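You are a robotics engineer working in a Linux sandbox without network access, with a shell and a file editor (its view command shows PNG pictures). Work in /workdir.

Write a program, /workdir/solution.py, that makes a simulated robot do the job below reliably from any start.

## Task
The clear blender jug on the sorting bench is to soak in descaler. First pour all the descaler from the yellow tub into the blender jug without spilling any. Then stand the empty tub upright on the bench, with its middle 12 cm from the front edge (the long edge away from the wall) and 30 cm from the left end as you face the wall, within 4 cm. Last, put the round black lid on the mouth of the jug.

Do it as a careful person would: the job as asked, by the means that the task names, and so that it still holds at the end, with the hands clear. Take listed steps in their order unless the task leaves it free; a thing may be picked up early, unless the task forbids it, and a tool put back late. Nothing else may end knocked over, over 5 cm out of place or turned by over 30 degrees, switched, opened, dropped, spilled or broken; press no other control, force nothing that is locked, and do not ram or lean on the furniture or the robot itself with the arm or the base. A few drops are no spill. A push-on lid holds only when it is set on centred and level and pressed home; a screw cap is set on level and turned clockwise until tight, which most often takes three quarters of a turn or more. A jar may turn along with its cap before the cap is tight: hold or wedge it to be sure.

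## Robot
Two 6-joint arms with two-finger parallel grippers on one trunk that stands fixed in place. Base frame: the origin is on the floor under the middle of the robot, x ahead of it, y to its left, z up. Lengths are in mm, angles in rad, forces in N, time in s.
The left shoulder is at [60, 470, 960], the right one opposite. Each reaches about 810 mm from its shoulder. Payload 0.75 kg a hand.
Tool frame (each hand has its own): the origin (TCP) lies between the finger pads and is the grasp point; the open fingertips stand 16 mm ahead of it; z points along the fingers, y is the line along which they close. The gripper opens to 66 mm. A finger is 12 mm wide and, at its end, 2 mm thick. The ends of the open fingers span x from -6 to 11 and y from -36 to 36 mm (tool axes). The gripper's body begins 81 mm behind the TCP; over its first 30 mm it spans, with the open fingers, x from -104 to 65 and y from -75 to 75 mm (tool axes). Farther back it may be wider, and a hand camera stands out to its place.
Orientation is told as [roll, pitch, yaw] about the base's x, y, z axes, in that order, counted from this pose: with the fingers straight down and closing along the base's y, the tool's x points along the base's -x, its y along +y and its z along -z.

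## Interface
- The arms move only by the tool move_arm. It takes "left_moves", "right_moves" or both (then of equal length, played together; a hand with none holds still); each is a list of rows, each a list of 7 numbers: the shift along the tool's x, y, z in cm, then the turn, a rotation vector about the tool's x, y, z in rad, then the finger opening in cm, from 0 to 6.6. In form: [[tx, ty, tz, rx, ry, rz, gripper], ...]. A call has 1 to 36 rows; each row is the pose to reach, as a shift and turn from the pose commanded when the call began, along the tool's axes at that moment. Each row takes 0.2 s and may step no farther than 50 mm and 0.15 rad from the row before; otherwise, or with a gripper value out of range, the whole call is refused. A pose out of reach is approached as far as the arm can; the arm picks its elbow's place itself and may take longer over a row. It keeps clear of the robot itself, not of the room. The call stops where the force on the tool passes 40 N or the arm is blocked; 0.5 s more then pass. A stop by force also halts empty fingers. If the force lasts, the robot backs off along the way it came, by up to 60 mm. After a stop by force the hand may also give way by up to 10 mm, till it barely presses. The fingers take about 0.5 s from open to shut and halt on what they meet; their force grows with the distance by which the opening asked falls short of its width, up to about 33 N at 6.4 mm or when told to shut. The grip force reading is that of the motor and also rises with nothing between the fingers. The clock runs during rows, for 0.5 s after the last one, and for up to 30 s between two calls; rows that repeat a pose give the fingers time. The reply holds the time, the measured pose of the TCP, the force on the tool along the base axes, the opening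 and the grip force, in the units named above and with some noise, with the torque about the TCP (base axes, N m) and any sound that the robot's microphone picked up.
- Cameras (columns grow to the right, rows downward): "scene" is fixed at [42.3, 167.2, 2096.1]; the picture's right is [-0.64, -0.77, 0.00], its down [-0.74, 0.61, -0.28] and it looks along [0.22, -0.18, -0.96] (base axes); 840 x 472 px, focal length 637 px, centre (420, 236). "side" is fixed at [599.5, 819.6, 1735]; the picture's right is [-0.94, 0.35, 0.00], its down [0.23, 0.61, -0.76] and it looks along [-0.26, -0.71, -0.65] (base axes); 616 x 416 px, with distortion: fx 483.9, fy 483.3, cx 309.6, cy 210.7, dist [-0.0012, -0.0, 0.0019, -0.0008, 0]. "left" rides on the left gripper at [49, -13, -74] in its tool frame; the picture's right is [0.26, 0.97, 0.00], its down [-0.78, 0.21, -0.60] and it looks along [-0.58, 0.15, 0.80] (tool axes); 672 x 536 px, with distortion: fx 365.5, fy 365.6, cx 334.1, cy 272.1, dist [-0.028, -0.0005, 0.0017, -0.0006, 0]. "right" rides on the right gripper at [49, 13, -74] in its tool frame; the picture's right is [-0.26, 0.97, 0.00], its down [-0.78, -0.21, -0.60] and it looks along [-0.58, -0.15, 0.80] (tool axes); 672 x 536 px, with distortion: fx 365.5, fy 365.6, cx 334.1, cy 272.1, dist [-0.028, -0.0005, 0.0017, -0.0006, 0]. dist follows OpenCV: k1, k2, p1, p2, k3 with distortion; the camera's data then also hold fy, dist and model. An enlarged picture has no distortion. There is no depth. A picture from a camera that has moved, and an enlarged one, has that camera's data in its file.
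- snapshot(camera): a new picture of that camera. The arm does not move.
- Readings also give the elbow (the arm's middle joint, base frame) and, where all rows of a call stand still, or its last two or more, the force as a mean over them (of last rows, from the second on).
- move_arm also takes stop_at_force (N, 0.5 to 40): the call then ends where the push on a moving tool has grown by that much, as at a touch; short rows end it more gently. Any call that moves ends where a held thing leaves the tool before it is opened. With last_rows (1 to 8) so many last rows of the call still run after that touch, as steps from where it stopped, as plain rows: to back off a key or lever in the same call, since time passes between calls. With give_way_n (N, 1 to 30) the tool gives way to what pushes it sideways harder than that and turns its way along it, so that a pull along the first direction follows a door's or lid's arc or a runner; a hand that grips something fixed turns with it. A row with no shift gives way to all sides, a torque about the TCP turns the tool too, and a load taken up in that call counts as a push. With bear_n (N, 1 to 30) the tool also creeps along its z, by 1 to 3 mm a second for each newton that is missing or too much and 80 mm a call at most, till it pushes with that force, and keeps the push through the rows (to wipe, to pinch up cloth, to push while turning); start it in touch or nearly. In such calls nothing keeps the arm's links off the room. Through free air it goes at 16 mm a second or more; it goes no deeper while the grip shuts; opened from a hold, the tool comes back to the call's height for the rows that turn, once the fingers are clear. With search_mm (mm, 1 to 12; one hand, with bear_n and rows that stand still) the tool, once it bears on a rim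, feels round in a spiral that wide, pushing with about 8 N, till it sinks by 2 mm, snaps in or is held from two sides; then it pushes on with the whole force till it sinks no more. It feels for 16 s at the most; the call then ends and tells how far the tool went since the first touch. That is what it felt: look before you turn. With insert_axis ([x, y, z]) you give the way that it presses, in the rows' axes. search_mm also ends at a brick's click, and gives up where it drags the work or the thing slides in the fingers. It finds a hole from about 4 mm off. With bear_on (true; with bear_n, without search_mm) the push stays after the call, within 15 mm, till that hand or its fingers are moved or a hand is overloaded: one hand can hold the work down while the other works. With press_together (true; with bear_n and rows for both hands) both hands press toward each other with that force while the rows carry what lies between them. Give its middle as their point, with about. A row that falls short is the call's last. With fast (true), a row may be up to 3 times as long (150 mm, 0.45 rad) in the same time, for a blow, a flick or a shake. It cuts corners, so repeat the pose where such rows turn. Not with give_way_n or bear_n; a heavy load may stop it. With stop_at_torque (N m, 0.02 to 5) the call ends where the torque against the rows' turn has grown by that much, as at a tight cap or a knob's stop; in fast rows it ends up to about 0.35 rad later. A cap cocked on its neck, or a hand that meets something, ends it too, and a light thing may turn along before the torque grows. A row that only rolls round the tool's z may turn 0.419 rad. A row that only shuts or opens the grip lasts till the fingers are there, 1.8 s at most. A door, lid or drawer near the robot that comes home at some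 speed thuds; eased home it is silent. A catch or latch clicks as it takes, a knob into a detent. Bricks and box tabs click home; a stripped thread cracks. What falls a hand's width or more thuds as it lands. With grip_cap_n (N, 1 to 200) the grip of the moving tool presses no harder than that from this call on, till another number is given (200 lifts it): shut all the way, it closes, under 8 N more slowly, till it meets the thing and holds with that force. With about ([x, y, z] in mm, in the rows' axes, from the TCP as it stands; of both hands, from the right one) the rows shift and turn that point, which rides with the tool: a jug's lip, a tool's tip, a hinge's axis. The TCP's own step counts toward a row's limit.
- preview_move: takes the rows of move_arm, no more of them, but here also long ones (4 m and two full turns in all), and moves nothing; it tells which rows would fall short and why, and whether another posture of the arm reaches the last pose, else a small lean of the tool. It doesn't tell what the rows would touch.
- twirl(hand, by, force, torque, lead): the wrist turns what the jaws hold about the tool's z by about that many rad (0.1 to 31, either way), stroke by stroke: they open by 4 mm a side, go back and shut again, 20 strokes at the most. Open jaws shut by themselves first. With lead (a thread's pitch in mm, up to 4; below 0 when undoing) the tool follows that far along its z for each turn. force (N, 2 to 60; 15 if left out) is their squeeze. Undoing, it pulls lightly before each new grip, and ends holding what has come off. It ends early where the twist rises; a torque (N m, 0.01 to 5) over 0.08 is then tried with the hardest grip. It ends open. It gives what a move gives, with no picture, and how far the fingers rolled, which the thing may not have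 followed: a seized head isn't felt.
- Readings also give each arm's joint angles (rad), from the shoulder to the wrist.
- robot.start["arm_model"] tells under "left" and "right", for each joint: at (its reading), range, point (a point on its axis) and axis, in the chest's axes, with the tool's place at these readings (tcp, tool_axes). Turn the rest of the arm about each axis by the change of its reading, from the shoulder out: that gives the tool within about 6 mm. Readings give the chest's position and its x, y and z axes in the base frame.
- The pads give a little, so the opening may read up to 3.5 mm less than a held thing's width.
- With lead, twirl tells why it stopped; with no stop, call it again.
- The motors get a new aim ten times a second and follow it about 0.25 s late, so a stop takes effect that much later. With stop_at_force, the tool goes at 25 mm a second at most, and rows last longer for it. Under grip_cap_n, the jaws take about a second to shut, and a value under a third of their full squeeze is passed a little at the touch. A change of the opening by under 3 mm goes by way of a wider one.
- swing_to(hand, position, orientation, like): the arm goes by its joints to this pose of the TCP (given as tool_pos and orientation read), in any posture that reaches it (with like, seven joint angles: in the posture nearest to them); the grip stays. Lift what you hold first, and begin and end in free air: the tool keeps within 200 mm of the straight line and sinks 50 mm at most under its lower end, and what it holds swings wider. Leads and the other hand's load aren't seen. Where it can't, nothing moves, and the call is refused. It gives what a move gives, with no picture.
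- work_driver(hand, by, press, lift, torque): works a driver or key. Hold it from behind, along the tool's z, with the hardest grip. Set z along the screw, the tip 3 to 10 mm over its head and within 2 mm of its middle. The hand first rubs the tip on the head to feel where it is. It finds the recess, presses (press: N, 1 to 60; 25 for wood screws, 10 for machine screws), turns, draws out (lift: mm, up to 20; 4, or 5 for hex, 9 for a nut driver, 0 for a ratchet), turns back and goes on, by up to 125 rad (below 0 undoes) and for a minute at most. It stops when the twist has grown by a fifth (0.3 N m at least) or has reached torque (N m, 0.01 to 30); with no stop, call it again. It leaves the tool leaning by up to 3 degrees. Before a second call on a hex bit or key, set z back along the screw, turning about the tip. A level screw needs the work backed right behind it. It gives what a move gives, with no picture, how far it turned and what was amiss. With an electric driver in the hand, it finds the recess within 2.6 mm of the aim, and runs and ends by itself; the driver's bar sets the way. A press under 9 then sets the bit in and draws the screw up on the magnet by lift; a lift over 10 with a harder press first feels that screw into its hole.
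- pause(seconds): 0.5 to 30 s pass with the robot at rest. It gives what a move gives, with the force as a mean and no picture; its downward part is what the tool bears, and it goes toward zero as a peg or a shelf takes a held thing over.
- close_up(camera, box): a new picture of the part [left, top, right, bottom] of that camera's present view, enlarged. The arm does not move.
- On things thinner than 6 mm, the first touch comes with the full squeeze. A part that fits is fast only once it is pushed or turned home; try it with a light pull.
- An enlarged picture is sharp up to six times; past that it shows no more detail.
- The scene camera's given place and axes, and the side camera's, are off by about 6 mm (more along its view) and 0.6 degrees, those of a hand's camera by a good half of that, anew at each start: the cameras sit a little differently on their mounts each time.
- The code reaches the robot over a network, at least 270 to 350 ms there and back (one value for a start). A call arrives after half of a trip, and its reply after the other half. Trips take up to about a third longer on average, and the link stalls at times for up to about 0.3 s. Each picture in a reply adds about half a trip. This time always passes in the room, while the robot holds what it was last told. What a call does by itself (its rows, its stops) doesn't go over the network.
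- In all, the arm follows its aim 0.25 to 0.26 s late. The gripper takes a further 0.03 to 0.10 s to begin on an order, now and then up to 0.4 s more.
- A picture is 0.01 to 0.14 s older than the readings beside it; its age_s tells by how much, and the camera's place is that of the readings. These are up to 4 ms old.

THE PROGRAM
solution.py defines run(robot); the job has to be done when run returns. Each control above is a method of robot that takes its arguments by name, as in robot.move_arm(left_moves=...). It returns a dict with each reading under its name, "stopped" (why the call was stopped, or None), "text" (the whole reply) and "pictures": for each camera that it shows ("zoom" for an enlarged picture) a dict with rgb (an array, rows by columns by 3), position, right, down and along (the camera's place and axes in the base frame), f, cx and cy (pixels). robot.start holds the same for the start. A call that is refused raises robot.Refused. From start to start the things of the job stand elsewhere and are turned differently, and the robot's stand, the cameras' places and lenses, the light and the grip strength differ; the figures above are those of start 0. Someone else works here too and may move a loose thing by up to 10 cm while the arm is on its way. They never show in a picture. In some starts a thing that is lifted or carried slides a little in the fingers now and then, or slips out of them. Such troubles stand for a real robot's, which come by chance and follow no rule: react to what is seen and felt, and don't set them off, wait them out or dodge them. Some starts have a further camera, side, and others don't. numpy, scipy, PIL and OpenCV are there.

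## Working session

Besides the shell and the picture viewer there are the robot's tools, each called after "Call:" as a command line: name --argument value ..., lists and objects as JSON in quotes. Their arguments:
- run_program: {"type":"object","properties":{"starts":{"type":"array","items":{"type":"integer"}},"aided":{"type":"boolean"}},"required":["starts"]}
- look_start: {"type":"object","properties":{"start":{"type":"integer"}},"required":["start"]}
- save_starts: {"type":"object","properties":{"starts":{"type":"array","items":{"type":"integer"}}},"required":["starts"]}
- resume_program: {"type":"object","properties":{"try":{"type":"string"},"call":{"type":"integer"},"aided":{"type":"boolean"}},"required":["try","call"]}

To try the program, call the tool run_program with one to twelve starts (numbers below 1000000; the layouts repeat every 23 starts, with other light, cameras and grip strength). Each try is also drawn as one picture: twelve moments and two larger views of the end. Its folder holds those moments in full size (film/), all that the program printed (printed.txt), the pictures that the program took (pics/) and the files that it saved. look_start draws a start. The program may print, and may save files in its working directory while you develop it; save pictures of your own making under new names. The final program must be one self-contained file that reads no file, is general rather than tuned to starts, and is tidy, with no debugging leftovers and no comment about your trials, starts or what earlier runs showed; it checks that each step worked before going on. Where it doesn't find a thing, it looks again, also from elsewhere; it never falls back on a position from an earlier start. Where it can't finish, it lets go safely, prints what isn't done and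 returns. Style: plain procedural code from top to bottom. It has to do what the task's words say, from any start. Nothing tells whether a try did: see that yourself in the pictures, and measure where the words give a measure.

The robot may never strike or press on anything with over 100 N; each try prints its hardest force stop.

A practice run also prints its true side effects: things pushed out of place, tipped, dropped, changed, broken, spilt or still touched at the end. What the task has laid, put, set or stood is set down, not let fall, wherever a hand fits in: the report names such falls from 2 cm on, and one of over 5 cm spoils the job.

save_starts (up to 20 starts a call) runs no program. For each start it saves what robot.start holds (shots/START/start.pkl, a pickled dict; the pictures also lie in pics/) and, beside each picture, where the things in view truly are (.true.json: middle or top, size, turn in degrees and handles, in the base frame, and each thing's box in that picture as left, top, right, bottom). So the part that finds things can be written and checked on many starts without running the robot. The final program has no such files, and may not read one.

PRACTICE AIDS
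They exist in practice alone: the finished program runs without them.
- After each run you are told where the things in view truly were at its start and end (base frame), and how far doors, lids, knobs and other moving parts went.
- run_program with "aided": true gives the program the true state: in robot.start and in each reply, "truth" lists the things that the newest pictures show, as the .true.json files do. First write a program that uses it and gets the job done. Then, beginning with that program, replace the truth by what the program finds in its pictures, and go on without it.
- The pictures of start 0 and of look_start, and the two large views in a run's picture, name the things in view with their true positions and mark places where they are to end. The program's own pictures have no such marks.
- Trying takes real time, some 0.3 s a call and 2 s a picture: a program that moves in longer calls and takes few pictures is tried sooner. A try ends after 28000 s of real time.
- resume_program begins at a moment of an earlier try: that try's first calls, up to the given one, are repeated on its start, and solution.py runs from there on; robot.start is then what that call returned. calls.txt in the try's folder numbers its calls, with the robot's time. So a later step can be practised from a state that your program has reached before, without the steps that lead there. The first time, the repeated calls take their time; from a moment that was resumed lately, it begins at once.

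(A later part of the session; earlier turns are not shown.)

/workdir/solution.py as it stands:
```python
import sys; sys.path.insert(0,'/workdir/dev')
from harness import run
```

```bash
cd /workdir; cp dev/main.py solution.py; head -120 runs/044_start106/log.txt | cut -c1-220
```

```text
 fit #0 fingers hand q 1.00 n 99 d [-4.1 -0.8  3.3] [ 0.1 -0.  -0.1] at [ -4.1  -0.8 106.3] tilt 0.1 
 fit #0 fingers hand q 1.00 n 100 d [-3.7 -3.2  1.4] [-0.1 -0.   0.2] at [ -3.7  -3.2 104.4] tilt 0.1 
== pour_descaler #0
== go_home #0
 fit #2 tub scene q 1.00 n 180 d [-2.4 -0.6 -0. ] [ 0.  -0.  -1.6] at [373.1 -31.8 900. ] tilt 0.0 TRUE [368. -44. 900.] yaw 138.0 tilt 0
 fit #3 cone scene q 1.00 n 58 d [ 1.6 -2.8  0. ] [ 0.  0. -0.] at [345.6 149.2 963. ] tilt 0.0 TRUE [339.8 137.  963. ] yaw -173.0 tilt 0
 fit #3 rim scene q 0.95 n 114 d [-1.  -0.8 -0. ] [ 0.  0. -0.] at [344.6 148.4 963. ] tilt 0.0 TRUE [339.8 137.  963. ] yaw -173.0 tilt 0
 fit #4 lid scene q 0.86 n 180 d [ 0.4 -0.6  0. ] [-0.  0.  0.] at [588.4  95.4 879.5] tilt 0.0 TRUE [582.  83. 879.] yaw 18.0 tilt 0
survey tub [373.2 -31.8 860. ] yaw 138 TRUE [368. -44. 900.] yaw 138.0 tilt 0
survey bench [ 486. -106.  860.] yaw 0 
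survey jug [344.6 148.4 860. ] yaw -168 TRUE [339.8 137.  963. ] yaw -173.0 tilt 0
survey lid [588.4  95.4 860. ] yaw 0 TRUE [582.  83. 879.] yaw 18.0 tilt 0
survey scale [ 372. -280.  860.] yaw 0 
choose tub 46 (0.75, 'left', array([ 0. , 48.6, 68. ]), 'lean 25', 'dn', array([ 244.4,  136.5, 1126. ]))
== pick_up #4
== travel #4
   #5 left n28 t47.4 [ 290.4   44.1 1087.6] miss [ 2.8 -0.2 21.7] 3.2 F [  8.7 -18.   22.2] w 39.4 0.1 
   #6 left n3 t48.9 [ 286.9   41.7 1087.5] miss [-0.7 -2.6 21.6] 3.8 F [-2.8  5.5 -6.7] w 38.8 0.0 stopped in row 3 (left hand): the force on the tool passed its limit at 40 N (the readings are from after the stop); the 
PRINT Trouble: the left arm stopped: stopped in row 3 (left hand): the force on the tool passed its limit at 40 N (the readings are from after the stop); the commanded pose is now the measured one.
== clear_away #6
== go_home #6
== travel #6
   #7 left n27 t58.2 [ 299.5  469.6 1154.4] miss [-1.  -0.4 -3.7] 1.1 F [  1.   -1.1 -10.3] w 39.8 0.1 
   #8 left n3 t59.6 [ 299.2  472.2 1157.8] miss [-1.3  2.2 -0.3] 0.5 F [-1.4  1.2 -8.5] w 39.8 0.0 
== pour_descaler #8
== go_home #8
 fit #10 tub scene q 1.00 n 187 d [-2.5 -0.5 -0. ] [ 0.  -0.  -1.6] at [373.1 -31.8 900. ] tilt 0.0 TRUE [368. -44. 900.] yaw 138.0 tilt 0
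 fit #11 cone scene q 1.00 n 59 d [ 0.7 -2.2 -0. ] [ 0. -0. -0.] at [344.7 141.8 963. ] tilt 0.0 TRUE [338.9 129.3 963. ] yaw 176.0 tilt 0
 fit #11 rim scene q 0.90 n 122 d [-0.9 -0.9 -0. ] [ 0. -0. -0.] at [343.8 140.9 963. ] tilt 0.0 TRUE [338.9 129.3 963. ] yaw 176.0 tilt 0
 fit #12 lid scene q 0.87 n 179 d [ 0.3 -0.7 -0. ] [ 0. -0. -0.] at [588.3  95.3 879.5] tilt 0.0 TRUE [582.  83. 879.] yaw 18.0 tilt 0
survey tub [373.1 -31.8 860. ] yaw 138 TRUE [368. -44. 900.] yaw 138.0 tilt 0
survey bench [ 486. -106.  860.] yaw 0 
survey jug [343.8 140.9 860. ] yaw 180 TRUE [338.9 129.3 963. ] yaw 176.0 tilt 0
survey lid [588.3  95.3 860. ] yaw -0 TRUE [582.  83. 879.] yaw 18.0 tilt 0
survey scale [ 372. -280.  860.] yaw 0 
choose tub 46 (0.71, 'left', array([ 0. , 48.6, 68. ]), 'lean 25', 'up', array([ 272. ,   66.8, 1128.7]))
== pick_up #12
== travel #12
   #13 left n30 t100.5 [ 321.3  212.7 1134.9] miss [-0.2 -0.8 -0.7] 0.8 F [ -8.5  12.8 -12.9] w 39.8 0.0 
   #14 left n30 t107.3 [ 329.6    2.  1096.6] miss [-3.5 -1.8  2.3] 0.5 F [-3.6  3.9  1.1] w 39.8 0.0 
   #15 left n3 t108.7 [ 334.4    3.5 1092.9] miss [ 1.3 -0.3 -1.4] 0.2 F [-4.   7.1 -1.6] w 39.8 0.1 
 fit #16 tub scene q 1.00 n 116 d [ 0.2 -0.1  0. ] [ 0.  -0.  -0.1] at [373.3 -31.9 900. ] tilt 0.0 TRUE [368. -44. 900.] yaw 138.0 tilt 0
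 fit #17 tub hand q 1.00 n 105 d [  0.3 -24.4   4.5] [-0.4 -2.1  0.6] at [373.4 -56.2 904.5] tilt 2.1 TRUE [368. -44. 900.] yaw 138.0 tilt 0
sight tub [365.8 -55.3 902.8] TRUE [368. -44. 900.] yaw 138.0 tilt 0 bias [-1.3 -1.8  0.1]
== travel #17
   #18 left n20 t118.1 [ 312.7  -74.4 1008.6] miss [-0.2 -1.   2.7] 0.2 F [-9.7 24.  -6.6] w 39.8 0.1 
   #19 left n3 t119.5 [ 312.6  -73.2 1003.9] miss [-0.3  0.2 -2. ] 0.3 F [  7.8 -23.8   6.6] w 39.8 0.1 
   #20 left n4 t121.2 [319.3 -78.5 983.1] miss [-0.   0.6  0.6] 0.2 F [-1.4  1.7  3.7] w 39.8 0.1 
 fit #21 tub hand q 1.00 n 116 d [-2.3 -0.9 -2.3] [-0.4 -0.5 -0.5] at [363.5 -56.2 900.5] tilt 0.6 TRUE [368. -44. 900.] yaw 138.0 tilt 0
sight tub [362.6 -55.2 900.3] TRUE [368. -44. 900.] yaw 138.0 tilt 0 bias [-1.1 -2.5 -0.4]
   #22 left n5 t123.8 [325.1 -86.  952.2] miss [ 1.3 -0.1  0.4] 0.2 F [ 3.  -8.7  7.6] w 39.8 0.0 
 fit #23 tub hand q 1.00 n 93 d [-0.7  0.5  2. ] [ 0.  -0.  -0.2] at [361.9 -54.7 902.3] tilt 0.0 TRUE [368. -44. 900.] yaw 138.0 tilt 0
sight tub [361.8 -54.7 902.3] TRUE [368. -44. 900.] yaw 138.0 tilt 0 bias [-1.  -2.5 -0.6]
   #24 left n3 t126.0 [327.5 -88.5 935.2] miss [-0.4  1.1 -0.7] 0.1 F [-3.4  3.   3.7] w 39.8 0.0 
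 fit #25 tub hand q 1.00 n 98 d [ 1.2 -0.7 -1. ] [-0.  -0.1 -0.2] at [363.  -55.4 901.3] tilt 0.1 TRUE [368. -44. 900.] yaw 138.0 tilt 0
sight tub [362.9 -55.2 901.3] TRUE [368. -44. 900.] yaw 138.0 tilt 0 bias [-0.9 -2.5 -0.8]
   #26 left n3 t128.2 [330.2 -92.9 930.7] miss [-0.4 -1.3  1.4] 0.6 F [-10.7  24.4  -2.3] w 39.8 0.0 
   #27 left n4 t130.0 [331.1 -93.4 931. ] miss [ 0.9 -0.5  0.3] 0.4 F [-7.7 17.5 -0.7] w 2.7 24.4 
 fit #28 tub hand q 0.95 n 44 d [-0.3  1.5  0.5] [-0.1  0.3 -0.2] at [-14.  -48.5  26.2] tilt 155.2 TRUE [367. -45. 900.] yaw 138.0 tilt 0
check_hold True: held tub [361.9 -56.3 900.7] tilt 0.3 TRUE [367. -45. 900.] yaw 138.0 tilt 0 bias [-0.9 -2.5 -0.8] shift [ -7.6 -23.4   0. ]
   #29 left n6 t132.7 [331.3 -91.8 954.2] miss [ 0.2  1.6 -6.8] 1.2 F [ -3.3   7.8 -12.6] w 2.7 23.5 
 fit #30 tub hand q 0.96 n 46 d [-0.4  0.   0.7] [ 0.   0.2 -0. ] at [-14.5 -48.5  26.9] tilt 155.4 TRUE [367. -43. 923.] yaw 139.0 tilt 1
check_hold True: held tub [361.5 -53.8 923.6] tilt 0.6 TRUE [367. -43. 923.] yaw 139.0 tilt 1 bias [-0.9 -2.5 -0.8] shift [ -7.6 -23.4   0. ]
 fit #31 tub scene q 1.00 n 97 d [ 3.3 -1.2  0.1] [ 0.   0.2 -0.6] at [364.7 -55.1 923.7] tilt 0.7 TRUE [367. -44. 924.] yaw 139.0 tilt 1
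align_scene True: held tub [361.5 -53.8 923.6] tilt 0.6 TRUE [367. -44. 924.] yaw 139.0 tilt 1 bias [-0.9 -2.5 -0.8] shift [-10.8 -22.1   0. ]
== aim_tub #31
pour rating 0.73 (0, np.float64(-45.0), array([40., 40., 40., 40., 40., 40., 40.]))
== carry #31
   #32 left n3 t156.9 [330.8 -92.1 965.8] miss [-0.5 -0.3  5.6] 0.6 F [ -5.6  13.7 -12.4] w 2.7 24.0 
   #33 left n32 t192.7 [171.2  -2.4 972.3] miss [ 0.6 -0.3 -5.1] 0.7 F [ -0.5  12.5 -11.1] w 2.7 24.3 
   #34 left n32 t199.9 [ 155.7   67.9 1020.3] miss [ 0.1  1.8 -0.3] 0.5 F [  7.4 -28.6   3.3] w 2.7 24.8 
   #35 left n32 t207.1 [ 159.1   21.4 1104.4] miss [ 3.5  0.3 -3. ] 0.6 F [ 1.2 -1.1 -8.7] w 2.7 23.8 
   #36 left n32 t214.3 [ 184.3   86.1 1205. ] miss [-0.3  1.5 -1.4] 0.5 F [  8.5 -14.9   9. ] w 2.7 24.2 
 fit #37 tub hand q 0.81 n 45 d [-0.9 -0.9  1.9] [0. 0. 0.] at [-15.3 -49.4  28.8] tilt 155.4 TRUE [ 222.   79. 1155.] yaw 86.0 tilt 24
check_hold True: held tub [ 225.6   77.1 1163.5] tilt 15.2 TRUE [ 222.   79. 1155.] yaw 86.0 tilt 24 bias [-0.9 -2.5 -0.8] shift [-10.8 -22.1   0. ]
 fit #38 tub scene q 0.90 n 104 d [-10.  -11.9  -0.7] [-1.4  1.7 -1.4] at [ 215.6   65.2 1162.9] tilt 17.4 TRUE [ 222.   79. 1155.] yaw 86.0 tilt 24
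align_scene True: held tub [ 225.6   77.1 1163.5] tilt 15.2 TRUE [ 222.   79. 1155.] yaw 86.0 tilt 24 bias [-0.9 -2.5 -0.8] shift [ -0.9 -10.2   0. ]
== jug_has_stayed #38
 fit #39 cone scene q 1.00 n 58 d [0.9 0.8 0. ] [ 0.  0. -0.] at [343.9 131.5 963. ] tilt 0.0 TRUE [338.9 129.3 963. ] yaw 176.0 tilt 0
 fit #39 rim scene q 0.93 n 84 d [-0.9 -0.6 -0. ] [ 0.  0. -0.] at [343.  130.9 963. ] tilt 0.0 TRUE [338.9 129.3 963. ] yaw 176.0 tilt 0
   #40 left n9 t219.6 [ 235.2   74.5 1211. ] miss [-2.4  2.4  2.4] 0.4 F [ -6.7   8.4 -10.6] w 2.7 23.9 
== tip #40
   #41 left n17 t223.8 [ 258.5   90.3 1232.3] miss [-0.   0.6  3.5] 0.6 F [-0.6 -3.6  3.6] w 2.7 23.9 
lip tilt 33 true 42 [  8.3   1.4 109.6]
 fit #43 tub hand q 0.80 n 50 d [ 0.  -0.2  0.6] [-0.   0.3  0.1] at [-15.3 -49.6  29.4] tilt 155.8 TRUE [ 285.   72. 1182.] yaw 92.0 tilt 42
check_hold True: held tub [ 289.6   71.8 1184.9] tilt 33.1 TRUE [ 285.   72. 1182.] yaw 92.0 tilt 42 bias [-0.9 -2.5 -0.8] shift [ -0.9 -10.2   0. ]
 fit #44 tub scene q 0.70 n 105 d [-2.4  0.2 -1.2] [-2.1  1.5  0.2] at [ 287.2   72.1 1183.7] tilt 35.7 TRUE [ 285.   72. 1182.] yaw 92.0 tilt 42
 fit #44 tub scene q 0.87 n 109 d [-2.3 -0.1 -2.7] [-4.6  3.   0.2] at [ 287.3   71.7 1182.2] tilt 38.5 TRUE [ 285.   72. 1182.] yaw 92.0 tilt 42
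 fit #44 tub scene q 0.88 n 108 d [-2.2  2.  -0.7] [-1.4  1.6 -1.3] at [ 287.3   71.3 1185.3] tilt 38.9 TRUE [ 285.   72. 1182.] yaw 92.0 tilt 42
align_scene True: held tub [ 289.6   69.3 1186. ] tilt 36.8 TRUE [ 285.   72. 1182.] yaw 92.0 tilt 42 bias [-0.9 -2.5 -0.8] shift [  1.4 -12.2   0. ]
== jug_has_stayed #44
 fit #45 cone scene q 0.00 n 9 d [0. 0. 0.] [0. 0. 0.] at [345.3 128.9 963. ] tilt 0.0 TRUE [338.9 129.3 963. ] yaw 176.0 tilt 0
 fit #45 cone scene q 0.00 n 9 d [0. 0. 0.] [0. 0. 0.] at [345.3 128.9 963. ] tilt 0.0 TRUE [338.9 129.3 963. ] yaw 176.0 tilt 0
 fit #45 cone scene q 0.00 n 9 d [0. 0. 0.] [0. 0. 0.] at [345.3 128.9 963. ] tilt 0.0 TRUE [338.9 129.3 963. ] yaw 176.0 tilt 0
 fit #47 cone scene q 0.32 n 58 d [ 0.9 -0.5 -0. ] [-0. -0.  0.] at [ 530.3 -244.7  963. ] tilt 0.0 TRUE [338.9 129.3 963. ] yaw 176.0 tilt 0
 fit #47 cone scene q 0.31 n 58 d [ 0.9 -0.5 -0. ] [-0. -0.  0.] at [ 530.3 -244.8  963. ] tilt 0.0 TRUE [338.9 129.3 963. ] yaw 176.0 tilt 0
 fit #47 cone scene q 0.32 n 56 d [ 0.7 -0.7 -0. ] [-0. -0.  0.] at [ 530.1 -244.9  963. ] tilt 0.0 TRUE [338.9 129.3 963. ] yaw 176.0 tilt 0
 fit #47 rim scene q 0.15 n 111 d [0.2 2.5 0. ] [ 0.  0. -0.] at [ 529.6 -241.8  963. ] tilt 0.0 TRUE [338.9 129.3 963. ] yaw 176.0 tilt 0
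 fit #47 rim scene q 0.23 n 104 d [-5.2  0.9  0. ] [-0.  0.  0.] at [ 524.2 -243.4  963. ] tilt 0.0 TRUE [338.9 129.3 963. ] yaw 176.0 tilt 0
 fit #47 rim scene q 0.27 n 107 d [-6.2  7.1  0. ] [ 0.  0. -0.] at [ 523.2 -237.1  963. ] tilt 0.0 TRUE [338.9 129.3 963. ] yaw 176.0 tilt 0
   #48 left n7 t233.5 [ 263.8   88.2 1226.2] miss [ 3.   0.3 -3.1] 0.4 F [-14.3  12.8 -19.9] w 2.7 24.1 
   #49 left n3 t235.0 [ 262.    87.6 1228.9] miss [ 1.2 -0.3 -0.4] 0.4 F [-13.5  12.4 -18.6] w 2.7 24.1 
== tip #49
   #50 left n10 t237.8 [ 275.2   97.7 1231.2] miss [-0.4 -2.6 -1. ] 0.3 F [ 15.9 -14.1   8.1] w 2.7 24.0 
lip tilt 43 true 48 [16.2  0.4 92.6]
 fit #52 tub hand q 0.73 n 50 d [-0.3 -0.2  0.5] [ 0.  -0.1 -0. ] at [-13.1 -49.8  31. ] tilt 160.5 TRUE [ 294.   78. 1181.] yaw 95.0 tilt 48
 fit #52 tub hand q 0.80 n 54 d [3.1 0.1 5.5] [-0.   3.  -0.1] at [ -9.7 -49.5  36. ] tilt 163.6 TRUE [ 294.   78. 1181.] yaw 95.0 tilt 48
check_hold True: held tub [ 297.3   68.6 1181.1] tilt 45.3 TRUE [ 294.   78. 1181.] yaw 95.0 tilt 48 bias [-0.9 -2.5 -0.8] shift [  1.4 -12.2   0. ]
 fit #53 tub scene q 0.95 n 129 d [ 1.2  6.8 -1. ] [-2.  -0.3 -1.7] at [ 298.5   75.4 1180.1] tilt 46.5 TRUE [ 294.   78. 1181.] yaw 95.0 tilt 48
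align_scene True: held tub [ 297.3   68.6 1181.1] tilt 45.3 TRUE [ 294.   78. 1181.] yaw 95.0 tilt 48 bias [-0.9 -2.5 -0.8] shift [  0.1 -19.1   0. ]
== jug_has_stayed #53
 fit #54 cone scene q 0.00 n 0 d [0. 0. 0.] [0. 0. 0.] at [344.  122.1 963. ] tilt 0.0 TRUE [338.9 129.3 963. ] yaw 176.0 tilt 0
 fit #54 cone scene q 0.00 n 0 d [0. 0. 0.] [0. 0. 0.] at [344.  122.1 963. ] tilt 0.0 TRUE [338.9 129.3 963. ] yaw 176.0 tilt 0
 fit #54 cone scene q 0.00 n 0 d [0. 0. 0.] [0. 0. 0.] at [344.  122.1 963. ] tilt 0.0 TRUE [338.9 129.3 963. ] yaw 176.0 tilt 0
 fit #56 cone scene q 0.30 n 57 d [ 0.7 -0.5 -0. ] [-0. -0.  0.] at [ 528.9 -251.5  963. ] tilt 0.0 TRUE [338.9 129.3 963. ] yaw 176.0 tilt 0
 fit #56 cone scene q 0.30 n 57 d [ 0.8 -0.4  0. ] [-0. -0.  0.] at [ 528.9 -251.5  963. ] tilt 0.0 TRUE [338.9 129.3 963. ] yaw 176.0 tilt 0
 fit #56 cone scene q 0.32 n 56 d [ 0.8 -0.5 -0. ] [-0. -0.  0.] at [ 528.9 -251.6  963. ] tilt 0.0 TRUE [338.9 129.3 963. ] yaw 176.0 tilt 0
 fit #56 rim scene q 0.21 n 107 d [-3.5 -0.3  0. ] [0. 0. 0.] at [ 524.6 -251.3  963. ] tilt 0.0 TRUE [338.9 129.3 963. ] yaw 176.0 tilt 0
 fit #56 rim scene q 0.23 n 111 d [-7.1  2.2  0. ] [0. 0. 0.] at [ 521.1 -248.9  963. ] tilt 0.0 TRUE [338.9 129.3 963. ] yaw 176.0 tilt 0
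 fit #56 rim scene q 0.27 n 109 d [-9.1  2.9  0. ] [0. 0. 0.] at [ 519.1 -248.2  963. ] tilt 0.0 TRUE [338.9 129.3 963. ] yaw 176.0 tilt 0
```

```bash
cd /workdir; sed -n '121,$p' runs/044_start106/log.txt | grep -v '^ fit' | cut -c1-170 | grep -v '^   #' | head -120
```

```text
== empty_tub #57
== tip #57
lip tilt 55 true 57 [18.9 -0.5 81.8]
check_hold True: held tub [ 303.8   75.1 1185.1] tilt 54.8 TRUE [ 301.   84. 1187.] yaw 99.0 tilt 57 bias [-0.9 -2.5 -0.8] shift [  0.1 -19.1   0. ]
align_scene True: held tub [ 303.8   75.1 1185.1] tilt 54.8 TRUE [ 301.   84. 1186.] yaw 99.0 tilt 57 bias [-0.9 -2.5 -0.8] shift [ -0.3 -19.1   0. ]
== tip #61
lip tilt 66 true 69 [11.9 -1.2 68.7]
check_hold True: held tub [ 305.7   74.7 1184.4] tilt 66.0 TRUE [ 304.   84. 1188.] yaw 109.0 tilt 69 bias [-0.9 -2.5 -0.8] shift [ -0.3 -19.1   0. ]
align_scene True: held tub [ 305.7   74.7 1184.4] tilt 66.0 TRUE [ 304.   84. 1188.] yaw 109.0 tilt 69 bias [-0.9 -2.5 -0.8] shift [ -1.3 -19.3   0. ]
== tip #65
lip tilt 82 true 84 [-0.1  0.3 55.6]
check_hold True: held tub [ 306.1   80.3 1183.9] tilt 81.4 TRUE [ 306.   89. 1191.] yaw 124.0 tilt 84 bias [-0.9 -2.5 -0.8] shift [ -1.3 -19.3   0. ]
align_scene True: held tub [ 306.1   80.3 1183.9] tilt 81.4 TRUE [ 306.   89. 1191.] yaw 124.0 tilt 84 bias [-0.9 -2.5 -0.8] shift [ -4.2 -21.1   0. ]
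== tip #69
lip tilt 104 true 106 [-3.4 -1.2 44.6]
check_hold True: held tub [ 325.8   94.7 1183.7] tilt 103.6 TRUE [ 329.  106. 1194.] yaw 148.0 tilt 106 bias [-0.9 -2.5 -0.8] shift [ -4.2 -21.1   0. ]
align_scene True: held tub [ 325.8   94.7 1183.7] tilt 103.6 TRUE [ 329.  106. 1194.] yaw 148.0 tilt 106 bias [-0.9 -2.5 -0.8] shift [ -6.4 -22.3   0. ]
== tip #76
lip tilt 15 true 17 [-10.    4.9 119. ]
check_hold True: held tub [ 271.9   49.1 1174.7] tilt 16.0 TRUE [ 270.   64. 1165.] yaw 84.0 tilt 17 bias [-0.9 -2.5 -0.8] shift [ -6.4 -22.3   0. ]
liquid True
== aim_tub #81
pour rating 0.57 (22, np.float64(-22.0), array([60., 60., 60., 60., 60., 60., 60.]))
== carry #81
check_hold True: held tub [ 229.4  102.9 1164.7] tilt 15.5 TRUE [ 227.  117. 1153.] yaw 81.0 tilt 16 bias [-0.9 -2.5 -0.8] shift [ -6.4 -22.3   0. ]
align_scene True: held tub [ 229.4  102.9 1164.7] tilt 15.5 TRUE [ 227.  117. 1153.] yaw 81.0 tilt 16 bias [-0.9 -2.5 -0.8] shift [ -2.5 -22.1   0. ]
== jug_has_stayed #85
== tip #87
lip tilt 33 true 35 [ 4.9 23.9 97.2]
check_hold True: held tub [ 263.2   76.9 1167.8] tilt 35.8 TRUE [ 261.   82. 1170.] yaw 84.0 tilt 35 bias [-0.9 -2.5 -0.8] shift [ -2.5 -22.1   0. ]
align_scene True: held tub [ 263.2   76.9 1167.8] tilt 35.8 TRUE [ 261.   82. 1170.] yaw 84.0 tilt 34 bias [-0.9 -2.5 -0.8] shift [ -1.5 -14.7   0. ]
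== jug_has_stayed #91
== tip #93
lip tilt 43 true 42 [15.3 20.5 96.8]
check_hold True: held tub [ 271.8   87.3 1180.2] tilt 43.1 TRUE [ 270.   92. 1184.] yaw 85.0 tilt 42 bias [-0.9 -2.5 -0.8] shift [ -1.5 -14.7   0. ]
align_scene True: held tub [ 271.8   87.3 1180.2] tilt 43.1 TRUE [ 270.   92. 1184.] yaw 85.0 tilt 42 bias [-0.9 -2.5 -0.8] shift [ -1.4 -14.4   0. ]
== jug_has_stayed #97
== empty_tub #99
== tip #99
lip tilt 55 true 54 [20.4 21.  86. ]
check_hold True: held tub [ 275.5   98.2 1182.2] tilt 54.5 TRUE [ 275.  102. 1189.] yaw 90.0 tilt 54 bias [-0.9 -2.5 -0.8] shift [ -1.4 -14.4   0. ]
align_scene True: held tub [ 275.5   98.2 1182.2] tilt 54.5 TRUE [ 275.  102. 1189.] yaw 90.0 tilt 54 bias [-0.9 -2.5 -0.8] shift [ -2.1 -14.7   0. ]
== tip #103
lip tilt 66 true 66 [13.2 20.3 75.4]
check_hold True: held tub [ 275.8   99.2 1182.6] tilt 66.0 TRUE [ 277.  103. 1193.] yaw 100.0 tilt 66 bias [-0.9 -2.5 -0.8] shift [ -2.1 -14.7   0. ]
align_scene True: held tub [ 275.8   99.2 1182.6] tilt 66.0 TRUE [ 277.  103. 1193.] yaw 100.0 tilt 66 bias [-0.9 -2.5 -0.8] shift [ -4.2 -15.6   0. ]
== tip #107
lip tilt 82 true 82 [-1.2 17.7 61.4]
check_hold True: held tub [ 274.8   98.3 1181.7] tilt 81.6 TRUE [ 280.  104. 1196.] yaw 127.0 tilt 82 bias [-0.9 -2.5 -0.8] shift [ -4.2 -15.6   0. ]
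align_scene True: held tub [ 274.8   98.3 1181.7] tilt 81.6 TRUE [ 280.  104. 1195.] yaw 127.0 tilt 82 bias [-0.9 -2.5 -0.8] shift [ -7.5 -18.    0. ]
== tip #111
lip tilt 104 true 101 [ 1.9 17.2 48.5]
check_hold True: held tub [ 287.2  122.8 1180.7] tilt 102.4 TRUE [ 297.  132. 1195.] yaw 180.0 tilt 101 bias [-0.9 -2.5 -0.8] shift [ -7.5 -18.    0. ]
align_scene True: held tub [ 287.2  122.8 1180.7] tilt 102.4 TRUE [ 297.  132. 1195.] yaw 180.0 tilt 101 bias [-0.9 -2.5 -0.8] shift [-13.  -22.1   0. ]
== tip #118
lip tilt 15 true 13 [-16.4  27.6 128.2]
check_hold True: held tub [ 248.    60.5 1175.8] tilt 16.3 TRUE [ 248.   67. 1174.] yaw 80.0 tilt 13 bias [-0.9 -2.5 -0.8] shift [-13.  -22.1   0. ]
liquid False
== stand_tub #123
== put_down #123
== carry #123
check_hold True: held tub [310.9 -68.7 930.7] tilt 0.3 TRUE [310. -64. 918.] yaw 97.0 tilt 9 bias [-0.9 -2.5 -0.8] shift [-13.  -22.1   0. ]
align_scene True: held tub [310.9 -68.7 930.7] tilt 0.3 TRUE [310. -64. 918.] yaw 97.0 tilt 9 bias [-0.9 -2.5 -0.8] shift [ -9.7 -15.9   0. ]
== lower #129
lowered True: held tub [312.7 -70.3 906.3] tilt 1.0 TRUE [317. -65. 900.] yaw 99.0 tilt 0 bias [-0.9 -2.5 -0.8] shift [ -9.7 -15.9   0. ]
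== let_go #137
== go_home #140
== travel #140
survey tub [312.8 -68.6 860. ] yaw 99 TRUE [318. -65. 900.] yaw 99.0 tilt 0
survey bench [ 476.3 -121.9  860. ] yaw 0 
survey jug [334.1 125.1 860. ] yaw 180 TRUE [338.9 129.3 963. ] yaw 176.0 tilt 0
survey lid [578.7  79.4 860. ] yaw -0 TRUE [582.  83. 879.] yaw 18.0 tilt 0
survey scale [ 362.3 -295.9  860. ] yaw 0 
choose tub 85 (0.99, 'right', array([ 0. , 48.6, 68. ]), 'lean 0', 'dn', array([346.3, -51.9, 890. ]))
== pick_up #144
== travel #144
sight tub [323.6 -60.4 896.6] TRUE [318. -65. 900.] yaw 99.0 tilt 0 bias [1.7 2.2 0.6]
== travel #148
sight tub None TRUE [399. -45. 900.] yaw 99.0 tilt 0 bias [1.7 2.2 0.6]
PRINT Trouble: the right camera has lost sight of the tub.
== clear_away #152
== go_home #152
== travel #152
== stand_tub #154
== go_home #154
survey tub [405.3 -40.1 860. ] yaw 99 TRUE [399. -45. 900.] yaw 99.0 tilt 0
survey bench [ 487.2 -113.7  860. ] yaw 0 
survey jug [344.9 133.3 860. ] yaw 180 TRUE [338.9 129.3 963. ] yaw 176.0 tilt 0
survey lid [589.5  87.6 860. ] yaw -0 TRUE [582.  83. 879.] yaw 18.0 tilt 0
survey scale [ 373.2 -287.7  860. ] yaw 0 
choose tub 86 (0.57, 'right', array([ 0. , 48.6, 68. ]), 'lean 15', 'dn', array([357.2, -43.7, 890. ]))
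== pick_up #156
== travel #156
sight tub [401.3 -38.6 895.3] TRUE [399. -45. 900.] yaw 99.0 tilt 0 bias [-2.  -3.8  0.7]
== travel #160
sight tub [400.7 -38.1 900.2] TRUE [399. -45. 900.] yaw 99.0 tilt 0 bias [-2.5 -3.4  2. ]
sight tub [398.3 -37.2 899.4] TRUE [399. -45. 900.] yaw 99.0 tilt 0 bias [-2.7 -3.4  2.3]
sight tub [397.6 -37.3 899.2] TRUE [399. -45. 900.] yaw 99.0 tilt 0 bias [-2.8 -3.4  2.5]
check_hold True: held tub [397.  -37.3 899.1] tilt 0.1 TRUE [399. -45. 900.] yaw 99.0 tilt 0 bias [-2.8 -3.4  2.5] shift [-2.7 -6.4  0. ]
check_hold True: held tub [395.5 -39.5 924. ] tilt 0.8 TRUE [396. -45. 926.] yaw 100.0 tilt 1 bias [-2.8 -3.4  2.5] shift [-2.7 -6.4  0. ]
align_scene True: held tub [395.5 -39.5 924. ] tilt 0.8 TRUE [396. -45. 926.] yaw 100.0 tilt 1 bias [-2.8 -3.4  2.5] shift [-6.  -6.2  0. ]
== put_down #174
== carry #174
check_hold True: held tub [350.4 -43.1 929.6] tilt 0.3 TRUE [351. -50. 930.] yaw 99.0 tilt 1 bias [-2.8 -3.4  2.5] shift [-6.  -6.2  0. ]
align_scene True: held tub [350.4 -43.1 929.6] tilt 0.3 TRUE [351. -50. 930.] yaw 99.0 tilt 1 bias [-2.8 -3.4  2.5] shift [-5.8 -5.7  0. ]
== lower #179
lowered True: held tub [350.  -38.3 902. ] tilt 1.0 TRUE [352. -46. 900.] yaw 100.0 tilt 0 bias [-2.8 -3.4  2.5] shift [-5.8 -5.7  0. ]
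== let_go #191
== go_home #194
== travel #194
survey tub [351.1 -39.2 860. ] yaw 99 TRUE [352. -46. 900.] yaw 100.0 tilt 0
survey bench [ 480.2 -111.7  860. ] yaw 0 
survey jug [337.9 135.3 860. ] yaw 180 TRUE [338.9 129.3 963. ] yaw 176.0 tilt 0
survey lid [582.5  89.6 860. ] yaw -0 TRUE [582.  83. 879.] yaw 18.0 tilt 0
survey scale [ 366.2 -285.7  860. ] yaw 0 
== cover_jug #198
== go_home #198
== go_home #199
survey tub [351.1 -39.2 860. ] yaw 99 TRUE [352. -46. 900.] yaw 100.0 tilt 0
survey bench [ 480.2 -111.7  860. ] yaw 0 
```

```bash
cd /workdir; cat src/b_see.py
```

```text
# ---------------------------------------------------------------- pictures

def project(pic, points):
    d = points - np.array(pic['position'])
    depth = np.maximum(d @ pic['along'], 1e-3)
    x, y = d @ pic['right'] / depth, d @ pic['down'] / depth
    if pic.get('dist') is not None:
        k1, k2, p1, p2, k3 = pic['dist']
        r2 = np.minimum(x * x + y * y, 4)
        gain = 1 + k1 * r2 + k2 * r2 ** 2 + k3 * r2 ** 3
        x, y = x * gain + 2 * p1 * x * y + p2 * (r2 + 2 * x * x), y * gain + p1 * (r2 + 2 * y * y) + 2 * p2 * x * y
    return np.stack([pic['cx'] + pic['f'] * x, pic['cy'] + pic.get('fy', pic['f']) * y], -1)


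def carried(pic, pose):
    """The picture with its camera, given in the frame of a pose, in the outer frame."""
    axes = {axis: pose[1] @ pic[axis] for axis in ('right', 'down', 'along')}
    return dict(pic, position=pose[0] + pose[1] @ pic['position'], **axes)


def sample(image, uv):
    """The image's values at the pixel places uv; not a number outside it."""
    if image.ndim == 3:
        return np.stack([sample(image[..., k], uv) for k in range(image.shape[2])], -1)
    return ndimage.map_coordinates(image, [uv[..., 1] - .5, uv[..., 0] - .5], order=1, cval=np.nan)


def smooth(pic, sigma=.7):
    return cv2.GaussianBlur(pic['rgb'].astype(np.float32), (0, 0), sigma)


def yellowness(rgb):
    low, high = np.minimum(rgb[..., 0], rgb[..., 1]), np.maximum(rgb[..., 0], rgb[..., 1])
    return (2 * low - high - rgb[..., 2]) / (low + 12)


def tones(rgb):
    """Log brightness, redness and lack of blue: the last two hardly change with light and shade."""
    log = np.log(rgb + 5)
    return np.stack([log.mean(-1), log[..., 0] - log[..., 1], log[..., 1] - log[..., 2]], -1)


def hidden(eye, points, balls):
    """Which points lie behind one of the balls (centres, radii)."""
    ray, to_ball = points - eye, balls[0] - eye
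    along, square = unit(ray) @ to_ball.T, (to_ball ** 2).sum(1)
    ahead = (along > 0) & (along < np.linalg.norm(ray, axis=-1)[..., None]) & (square > balls[1] ** 2)
    return (ahead & (square - along ** 2 < balls[1] ** 2)).any(-1)


def silhouette(pic, pose, boxes, shape, to_pixels):
    """A mask of the boxes as they fall on the bench's plane, seen from the camera."""
    eye, mask = np.array(pic['position']), np.zeros(shape, np.uint8)
    for box in boxes:
        ray = place(pose, box_corners(*box)) - eye
        corners = to_pixels(eye + ray * (BENCH_Z - eye[2]) / ray[:, 2:])
        cv2.fillConvexPoly(mask, cv2.convexHull(np.round(corners).astype(np.int32)), 1)
    return mask > 0


# ---------------------------------------------------------------- fitting a thing's outline to a picture

def prism_outline(eye, edge, bottom, top, rounding, taper=0.):
    """Outline points of an upright prism seen from eye, with the direction that leads out of the outline.

    Its bottom and top edges are rounded by the two radii in rounding, and its bottom edge is drawn in by taper.
    """
    (points, out), low, high = edge, bottom + rounding[0], top - rounding[1]
    facing = np.sum((eye - points) * out, 1) > 0
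    below, above = facing != (eye[2] < low), facing != (eye[2] > high)
    X = [(points - (rounding[0] + taper) * out + low * UP)[below], (points - rounding[1] * out + high * UP)[above]]
    along, away = [np.cross(UP, out[below]), np.cross(UP, out[above])], [out[below] - UP, out[above] + UP]
    heights = np.arange(low + .5, high, .5)[:, None]
    for i in np.nonzero(facing != np.roll(facing, 1))[0]:
        X.append((points[i] + points[i - 1]) / 2 - taper * (high - heights) / (high - low) * out[i] + heights * UP)
        along.append(UP + 0 * heights)
        away.append(out[i] + 0 * heights)
    radii = np.concatenate([np.full((len(part), 1), radius) for part, radius in zip(X, [*rounding] + [0] * len(X))])
    X, along, away = np.concatenate(X), np.concatenate(along), np.concatenate(away)
    normal = unit(np.cross(along, X - eye))
    normal *= np.sign(np.sum(normal * away, 1))[:, None]
    return X + radii * normal, normal


def tub_outline(eye):
    return prism_outline(eye, ring(*TUB_HALF, TUB_CORNER), 0, TUB_HEIGHT, (8, 0))


def lid_outline(eye):
    """The edges of the lid's flange and skirt and, from near by, of its knob without the foot, which barely shows."""
    def steepness(X):
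        return np.arctan2(eye[2] - X[:, 2], np.sum((eye - X) * unit(X * (1 - UP)), 1))

    flange = prism_outline(eye, ring(*[LID_RADIUS] * 3), LID_SKIRT, LID_FLANGE, (0, 8), 2.5)
    skirt = prism_outline(eye, ring(*[LID_RADIUS - 14] * 3), 0, LID_SKIRT, (0, 0))
    knob = prism_outline(eye, ring(*[KNOB_RADIUS] * 3, .4), LID_FLANGE + 2.5, LID_HEIGHT, (0, 3.5), 1)
    behind_knob = hidden(eye, flange[0], (LID_FLANGE * UP[None], np.array([KNOB_RADIUS + 2])))
    shown = np.r_[~behind_knob & ((flange[0][:, 2] > LID_SKIRT) | (steepness(flange[0]) > .75)),
                  (skirt[0][:, 2] == 0) & (steepness(skirt[0]) < .75),
                  ((knob[0][:, 2] > LID_FLANGE + 2.5) | (unit(knob[0] * (1 - UP)) @ unit(eye) < .55)) & (eye[2] < 500)]
    return np.r_[flange[0], skirt[0], knob[0]][shown], np.r_[flange[1], skirt[1], knob[1]][shown]


def rim_outline(eye):
    """The part of the jug's rim that is not seen against the jug's own wall."""
    points, out = ring(*[JUG_RADIUS] * 3)
    points = points + JUG_HEIGHT * UP
    clear = np.sum(unit(eye - points) * out, 1) < .05
    return points[clear], out[clear]


def cone_outline(eye):
    points, out = ring(*[JUG_CONE[0]] * 3)
    return points + JUG_CONE[1] * UP, out


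def finger_outline(eye, opening):
    """The edges of the fingers that stand out in the hand's own camera."""
    X, normals = [], []
    for mirror in ([1, 1, 1], [1, -1, 1]):
        middle = np.array([0, opening / 2 + 5, -15]) * mirror
        for start, end in (FINGER_EDGES + [0, opening / 2, 0]) * mirror:
            X.append(np.linspace(start, end, 40)[3:-3])
            normal = unit(np.cross(end - start, X[-1] - eye))
            normals.append(normal * np.sign(np.sum((X[-1] - middle) * normal, 1))[:, None])
    return np.concatenate(X), np.concatenate(normals)


def yellow_step(inside, outside):
    """How much a change of colour looks like the edge of the tub, which pales where it is seen at a slant."""
    drop = yellowness(inside) - yellowness(outside)
    return np.where(yellowness(inside) > .15, np.minimum(drop, .6), 0) * 5


def dark_step(inside, outside):
    """How much a change of colour looks like the edge of a black thing."""
    change = tones(outside) - tones(inside)
    light = np.maximum(change[..., 0], -.5 * change[..., 0])
    colourless = np.linalg.norm(tones(inside)[..., 1:], axis=-1) < .45
    return (1.5 * light + 3 * np.linalg.norm(change[..., 1:], axis=-1)) * colourless


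def glass_step(inside, outside):
    """How much a change of colour looks like the edge of greyish glass."""
    change = tones(outside) - tones(inside)
    return 12 * (change[..., 1] + change[..., 2])


def steel_step(inside, outside):
    return 2 * (tones(inside) - tones(outside))[..., 0]


# For each feature: its outline, the look of its edge, and how much of the outline a good fit must have on edges.
FEATURES = {'tub': (tub_outline, yellow_step, .55), 'lid': (lid_outline, dark_step, .5),
            'cone': (cone_outline, steel_step, .7), 'rim': (rim_outline, glass_step, .55)}


def outline_in_view(pic, pose, outline, balls):
    """Evenly spread outline points that the picture can show, in the thing's frame, and their normals in it."""
    X, normal = outline(pose[1].T @ (pic['position'] - pose[0]))
    uv = project(pic, place(pose, X))
    across = project(pic, place(pose, X + .1 * normal)) - uv
    size = np.array(pic['rgb'].shape[1::-1])
    shown = np.sort(np.unique(uv // 6 @ [1, size[0]], return_index=True)[1])
    shown = shown[(uv[shown] > 6).all(1) & (uv[shown] < size - 6).all(1)]
    shown = shown[~hidden(pic['position'], place(pose, X[shown]), balls)]
    return X[shown], unit(across[shown])


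def moved(pose, pivot, change):
    """The pose shifted by change[:3] and turned by change[3:6] about its point pivot."""
    R = rotation(change[..., 3:6]) @ pose[1]
    return pose[0] + change[..., :3] + pose[1] @ pivot - R @ pivot, R


def fit(pic, pose, outline, step, balls, shift, lean):
    """Fit an outline to the picture's edges, near a pose that is known to about shift (mm) and lean (rad).

    Returns the pose and the share of the visible outline that lies on an edge of the right kind.
    """
    def pixels(X, change):
        grown = X + change[..., None, 6:] * (X - pivot * UP)
        return project(pic, place(moved(pose, pivot, change), grown))

    spread = np.r_[np.broadcast_to(shift, 3), np.broadcast_to(lean, 3), pic.get('size_doubt', EXACT / 10)]
    X, across = outline_in_view(pic, pose, outline, balls)
    if len(X) < 15:
        return pose, 0.
    pivot = X.mean(0)
    pixel = np.linalg.norm(place(pose, X) - pic['position'], axis=1).mean() / pic['f']
    rgb, rng = smooth(pic), np.random.default_rng(0)

    # A random search, narrowing round the best tries, brings the outline close to the edges.
    change, scatter = np.zeros(7), np.diag(spread ** 2)
    for gap in np.maximum(spread[:2].max() * np.array([.4, .3, .2, .12, .08]) / pixel, 2):
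        X, across = outline_in_view(pic, moved(pose, pivot, change), outline, balls)
        if len(X) < 15:
            return pose, 0.
        X, across = X[::1 + len(X) // 80], across[::1 + len(X) // 80]
        tries = rng.multivariate_normal(change, scatter, 1000)
        uv, blurred = pixels(X, tries), smooth(pic, gap / 2)
        score = np.tanh(np.nan_to_num(step(sample(blurred, uv - gap * across), sample(blurred, uv + gap * across))))
        best = tries[np.argsort(.003 * ((tries / spread) ** 2).sum(1) - score.mean(1))[:25]]
        change, scatter = best[:8].mean(0), np.cov(best.T) + np.diag((.04 * spread) ** 2)

    # Least squares on the nearest edges then settles it.
    for window in (max(3 / pixel, 3), max(1.5 / pixel, 3), 3):
        X, across = outline_in_view(pic, moved(pose, pivot, change), outline, balls)
        if len(X) < 15:
            return pose, 0.
        uv, offsets = pixels(X, change), np.arange(-window - 2, window + 2.1, .25)
        colours = sample(rgb, uv[:, None] + offsets[:, None] * across[:, None])
        strength = np.nan_to_num(step(colours[:, :-16], colours[:, 16:]))
        slope = np.nan_to_num(np.linalg.norm(colours[:, 4:-12] - colours[:, 12:-4], axis=-1))
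        edge = (np.maximum(strength, 0) * slope).argmax(1)
        found = strength[np.arange(len(X)), edge] > .3
        target = uv + offsets[8 + edge][:, None] * across
        width = max(1.5, window / 2, .5 / pixel)
        for _ in range(4):
            miss = np.sum((pixels(X, change + np.r_[np.zeros((1, 7)), 1e-4 * np.eye(7)]) - target) * across, -1)
            jacobian = (miss[1:] - miss[0]) / 1e-4
            weighted = jacobian * found / (1 + (miss[0] / width) ** 2) ** 2 / (2 * width) ** 2
            change = change - np.linalg.solve(weighted @ jacobian.T + np.diag(spread ** -2),
                                              weighted @ miss[0] + change / spread ** 2)
    return moved(pose, pivot, change), float(np.mean(found & (np.abs(miss[0]) < max(2, 1 / pixel))))


def match(pic, feature, pose, balls, shift, lean=EXACT, drift=None):
    """The pose in which a feature shows near the given one, or None.

    After a poor fit, a better one is sought farther off; farther still if the thing may have slid by about drift.
    """
    outline, step, merit = FEATURES[feature]
    starts = [(pose, 1), (pose, 1.4), (pose, 2)] + ([] if drift is None else [(shifted(pose, drift), 2), (pose, 3.5)])
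    best = None
    for start, wider in starts:
        found, quality = fit(pic, start, outline, step, balls, np.multiply(shift, wider), np.multiply(lean, wider))
        if quality - .08 * (wider - 1) > merit:
            best, merit = found, quality - .08 * (wider - 1)
        if merit > .75:
            break
    return best


def shows_liquid(pic, tub, balls):
    """Whether enough of the tub's floor is in view and looks grey, as it does through the descaler."""
    eye = place(inverse(tub), pic['position'][None])[0]
    floor = np.array([[x, y, TUB_WALL] for x in range(-55, 56, 5) for y in range(-40, 41, 5)])
    at_rim = floor + (eye - floor) * (TUB_HEIGHT - TUB_WALL) / (eye[2] - TUB_WALL)
    floor = place(tub, floor[(np.abs(at_rim[:, :2]) < TUB_HALF - 10).all(1)])
    floor = floor[~hidden(pic['position'], floor, balls)]
    return len(floor) > 40 and np.median(yellowness(sample(smooth(pic), project(pic, floor)))) < .3


def share_in_view(eye, feature, pose, balls):
    points = place(pose, FEATURES[feature][0](pose[1].T @ (eye - pose[0]))[0])
    return 1 - hidden(eye, points, balls).mean()


# ---------------------------------------------------------------- finding things in a picture of the whole bench

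def plan_view(pic, frame, half, cell):
    """The picture laid on a level plane: its colours, and where each cell lies. Rows run along the frame's x."""
    x, y = np.meshgrid(np.arange(-half[0], half[0] + 1, cell), np.arange(-half[1], half[1] + 1, cell), indexing='ij')
    points = frame[0] + np.stack([x, y, 0 * x], -1) @ frame[1].T
    return sample(smooth(pic), project(pic, points)), points


def disc_mean(values, inner, outer, cell):
    """The mean of the known values in a ring round each cell; not a number where few are known."""
    r = np.hypot(*np.mgrid[-outer:outer + 1:cell, -outer:outer + 1:cell])
    kernel = ((r >= inner) & (r <= outer)).astype(np.float64)
    total, count = (cv2.filter2D(v, -1, kernel / kernel.sum(), borderType=cv2.BORDER_CONSTANT)
                    for v in (np.nan_to_num(values).astype(np.float64), np.isfinite(values).astype(np.float64)))
    return np.where(count > .3, total / np.maximum(count, .3), np.nan)


def best_cells(score, least, margin=0):
    """The cells of the highest peaks of a score, best first; they lie at least margin cells from its border."""
    score = np.nan_to_num(score, nan=-np.inf)
    peaks = np.argwhere((score == ndimage.maximum_filter(score, 15)) & (score > least))
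    peaks = [tuple(cell) for cell in peaks if (cell >= margin).all() and (cell + margin < score.shape).all()]
    return sorted(peaks, key=lambda cell: -score[cell])[:3]


def find_tub(pic):
    """The upright tub's rough pose: the yellow patch that best matches its outline."""
    frame, half, cell = on_bench((550, 0)), (450, 700), 4
    rgb, points = plan_view(pic, frame, half, cell)
    yellow = np.nan_to_num(yellowness(rgb))
    least = max(.25, .55 * np.sort(yellow, None)[-100])
    labels, _ = ndimage.label(cv2.dilate((yellow > least).astype(np.uint8), None))
    eye, box = np.array(pic['position']), (np.r_[2 - TUB_HALF, 0], np.r_[TUB_HALF - 2, TUB_HEIGHT])
    best, tub = .6, None
    for label in np.nonzero(np.bincount(labels.ravel())[1:] > 100)[0] + 1:
        patch = np.zeros(labels.shape, np.uint8)
        cv2.fillConvexPoly(patch, cv2.convexHull(np.argwhere(labels == label)[:, ::-1].astype(np.int32)), 1)
        patch = cv2.erode(patch, None) > 0
        ray = points[patch].mean(0) - eye
        middle = eye + ray * (BENCH_Z + .55 * TUB_HEIGHT - eye[2]) / ray[2]
        for yaw in np.radians(np.arange(0, 180, 4)):
            pose = on_bench(middle, yaw)
            mask = silhouette(pic, pose, [box], patch.shape, lambda p: ((p - points[0, 0]) / cell)[:, 1::-1])
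            overlap = (mask & patch).sum() / (mask | patch).sum()
            if overlap > best:
                best, tub = overlap, pose
    return tub


def wood_tone(pic, frame, half, shares):
    """The wood's tones: those of the cells in a level rectangle that rank between two shares (in %) by warmth."""
    rgb, _ = plan_view(pic, frame, half, 4)
    tone = tones(rgb)[yellowness(rgb) < .3]
    warmth = tone[:, 1] + tone[:, 2]
    low, high = np.percentile(warmth, shares)
    return np.median(tone[(warmth >= low) & (warmth <= high)], 0)


def woodness(rgb, wood):
    off = tones(rgb) - wood
    off[..., 0] = np.maximum(off[..., 0] - .15, -.3 * off[..., 0])
    return np.exp(-((off / [.25, .06, .14]) ** 2).sum(-1) / 2)


def wood_edge(rgb, wood):
    """For each row, the share of its cells where a broad band of wood in the rows before it ends."""
    rgb = ndimage.uniform_filter1d(np.nan_to_num(rgb), 15, axis=1)
    tone, wooden = tones(rgb), woodness(rgb, wood)
    change = (((np.roll(tone, -1, 0) - np.roll(tone, 1, 0)) * [1, 3, 3]) ** 2).sum(-1)
    band = np.min([np.roll(wooden, rows, 0) for rows in (3, 5, 8, 12)], 0)
    return (change / (change + .01) * band * np.roll(rgb[..., 0] > 0, -2, 0)).mean(1)


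def find_bench(pic, wood):
    """The bench top's pose: the rectangle of its size that holds the most wood, set on its front and side edges."""
    best, bench = .1, None
    for yaw in np.radians(np.arange(-81, 82, 3)):
        frame = on_bench((550, 0), yaw)
        rgb, points = plan_view(pic, frame, BENCH_HALF + 450, 10)
        wooden = np.nan_to_num(woodness(rgb, wood) - .3)
        score = ndimage.uniform_filter(wooden, np.round(BENCH_HALF / 5), mode='constant')
        if score.max() > best:
            best, bench = score.max(), (points[best_cells(score, 0)[0]], frame[1])
    if bench is None:
        return None
    best, rough, slack = .4, bench, 90
    bench = None
    for yaw in np.radians(np.arange(-5, 5.1, .5)):
        frame = rough[0], rough[1] @ turn(2, yaw)
        rgb, _ = plan_view(pic, frame, BENCH_HALF + slack, 2)
        lengthwise, crosswise = rgb[:, slack // 2:-slack // 2], rgb[slack // 2:-slack // 2].swapaxes(0, 1)
        depth = wood_edge(lengthwise[::-1], wood)[::-1][:slack + 1] + .3 * wood_edge(lengthwise, wood)[-slack - 1:]
        width = wood_edge(crosswise[::-1], wood)[::-1][:slack + 1] + wood_edge(crosswise, wood)[-slack - 1:]
        if depth[3:-3].max() + width[3:-3].max() > best:
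            best = depth[3:-3].max() + width[3:-3].max()
            off = 2 * np.array([depth[3:-3].argmax(), width[3:-3].argmax()]) + 6 - slack
            bench = shifted(frame, frame[1][:, :2] @ off)
    return bench


def bench_view(pic, bench, height, balls):
    """A plan view over the bench at a height, with what the arms and the breaker board hide marked as unknown."""
    rgb, points = plan_view(pic, shifted(bench, height * UP), BENCH_HALF, 4)
    eye = np.array(pic['position'])
    grow = (BENCH_Z + height - eye[2]) / (BENCH_Z - eye[2])
    board = silhouette(pic, bench, [BOARD_BOX], rgb.shape[:2],
                       lambda p: ((eye + (p - eye) * grow - points[0, 0]) @ bench[1] / 4)[:, 1::-1])
    rgb[board | hidden(eye, points, balls)] = np.nan
    return rgb, points


def likely_jugs(pic, bench, balls):
    """Rough places of the jug, the likeliest first: its bright steel cone shows in a dark ring."""
    rgb, points = bench_view(pic, bench, JUG_CONE[1], balls)
    light = tones(rgb)[..., 0]
    around = disc_mean(light, 34, 48, 4)
    uneven = np.sqrt(np.maximum(disc_mean(light ** 2, 34, 48, 4) - around ** 2, 0))
    score = np.minimum(disc_mean(light, 0, 16, 4), disc_mean(light, 16, 24, 4)) - around - uneven
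    return [on_bench(points[cell]) for cell in best_cells(score, .15, 6)]


def handle_yaw(pic, jug):
    """The way the jug's black handle points."""
    yaws, light = np.radians(np.arange(0, 360, 3)), tones(smooth(pic))[..., 0]
    beside = [sample(light, project(pic, place((jug[0], turn(2, yaws + by)), JUG_HANDLE))) for by in (0, -.25, .25)]
    return yaws[np.nan_to_num(np.minimum(beside[1], beside[2]) - beside[0] * 1.3).mean(1).argmax()]


def likely_lids(pic, bench, wood, balls):
    """Rough places of the lid, the likeliest first: a dark, colourless disc with wood round it."""
    rgb, points = bench_view(pic, bench, 20, balls)
    off = tones(rgb) - wood
    black = np.clip(-(off[..., 1] + off[..., 2]) / (.5 * wood[1:].sum()), 0, 1) * np.clip(-off[..., 0] / .4, 0, 1)
    inside = np.minimum(disc_mean(black, 0, 40, 4), disc_mean(black, 40, 68, 4))
    return [on_bench(points[cell]) for cell in best_cells(inside - disc_mean(black, 80, 100, 4), .25, 4)]


def find_scale(pic, bench, wood, balls, things):
    """The scale's pose: its outline covers the part of the bench where neither wood nor another thing shows."""
    rgb, points = bench_view(pic, bench, 0, balls)
    value = np.nan_to_num(.5 - woodness(rgb, wood))
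    for thing in things:
        value[np.linalg.norm(points - thing[0], axis=-1) < 90] = 0
    poses = [shifted(bench, bench[1] @ [x, y, 0]) for x in range(-180, 111, 6) for y in range(-300, 301, 6)]
    totals = [value[silhouette(pic, pose, SCALE_BOXES, value.shape,
                               lambda p: ((p - points[0, 0]) @ bench[1] / 4)[:, 1::-1])].sum() for pose in poses]
    return poses[np.argmax(totals)] if max(totals) > 500 else None
```

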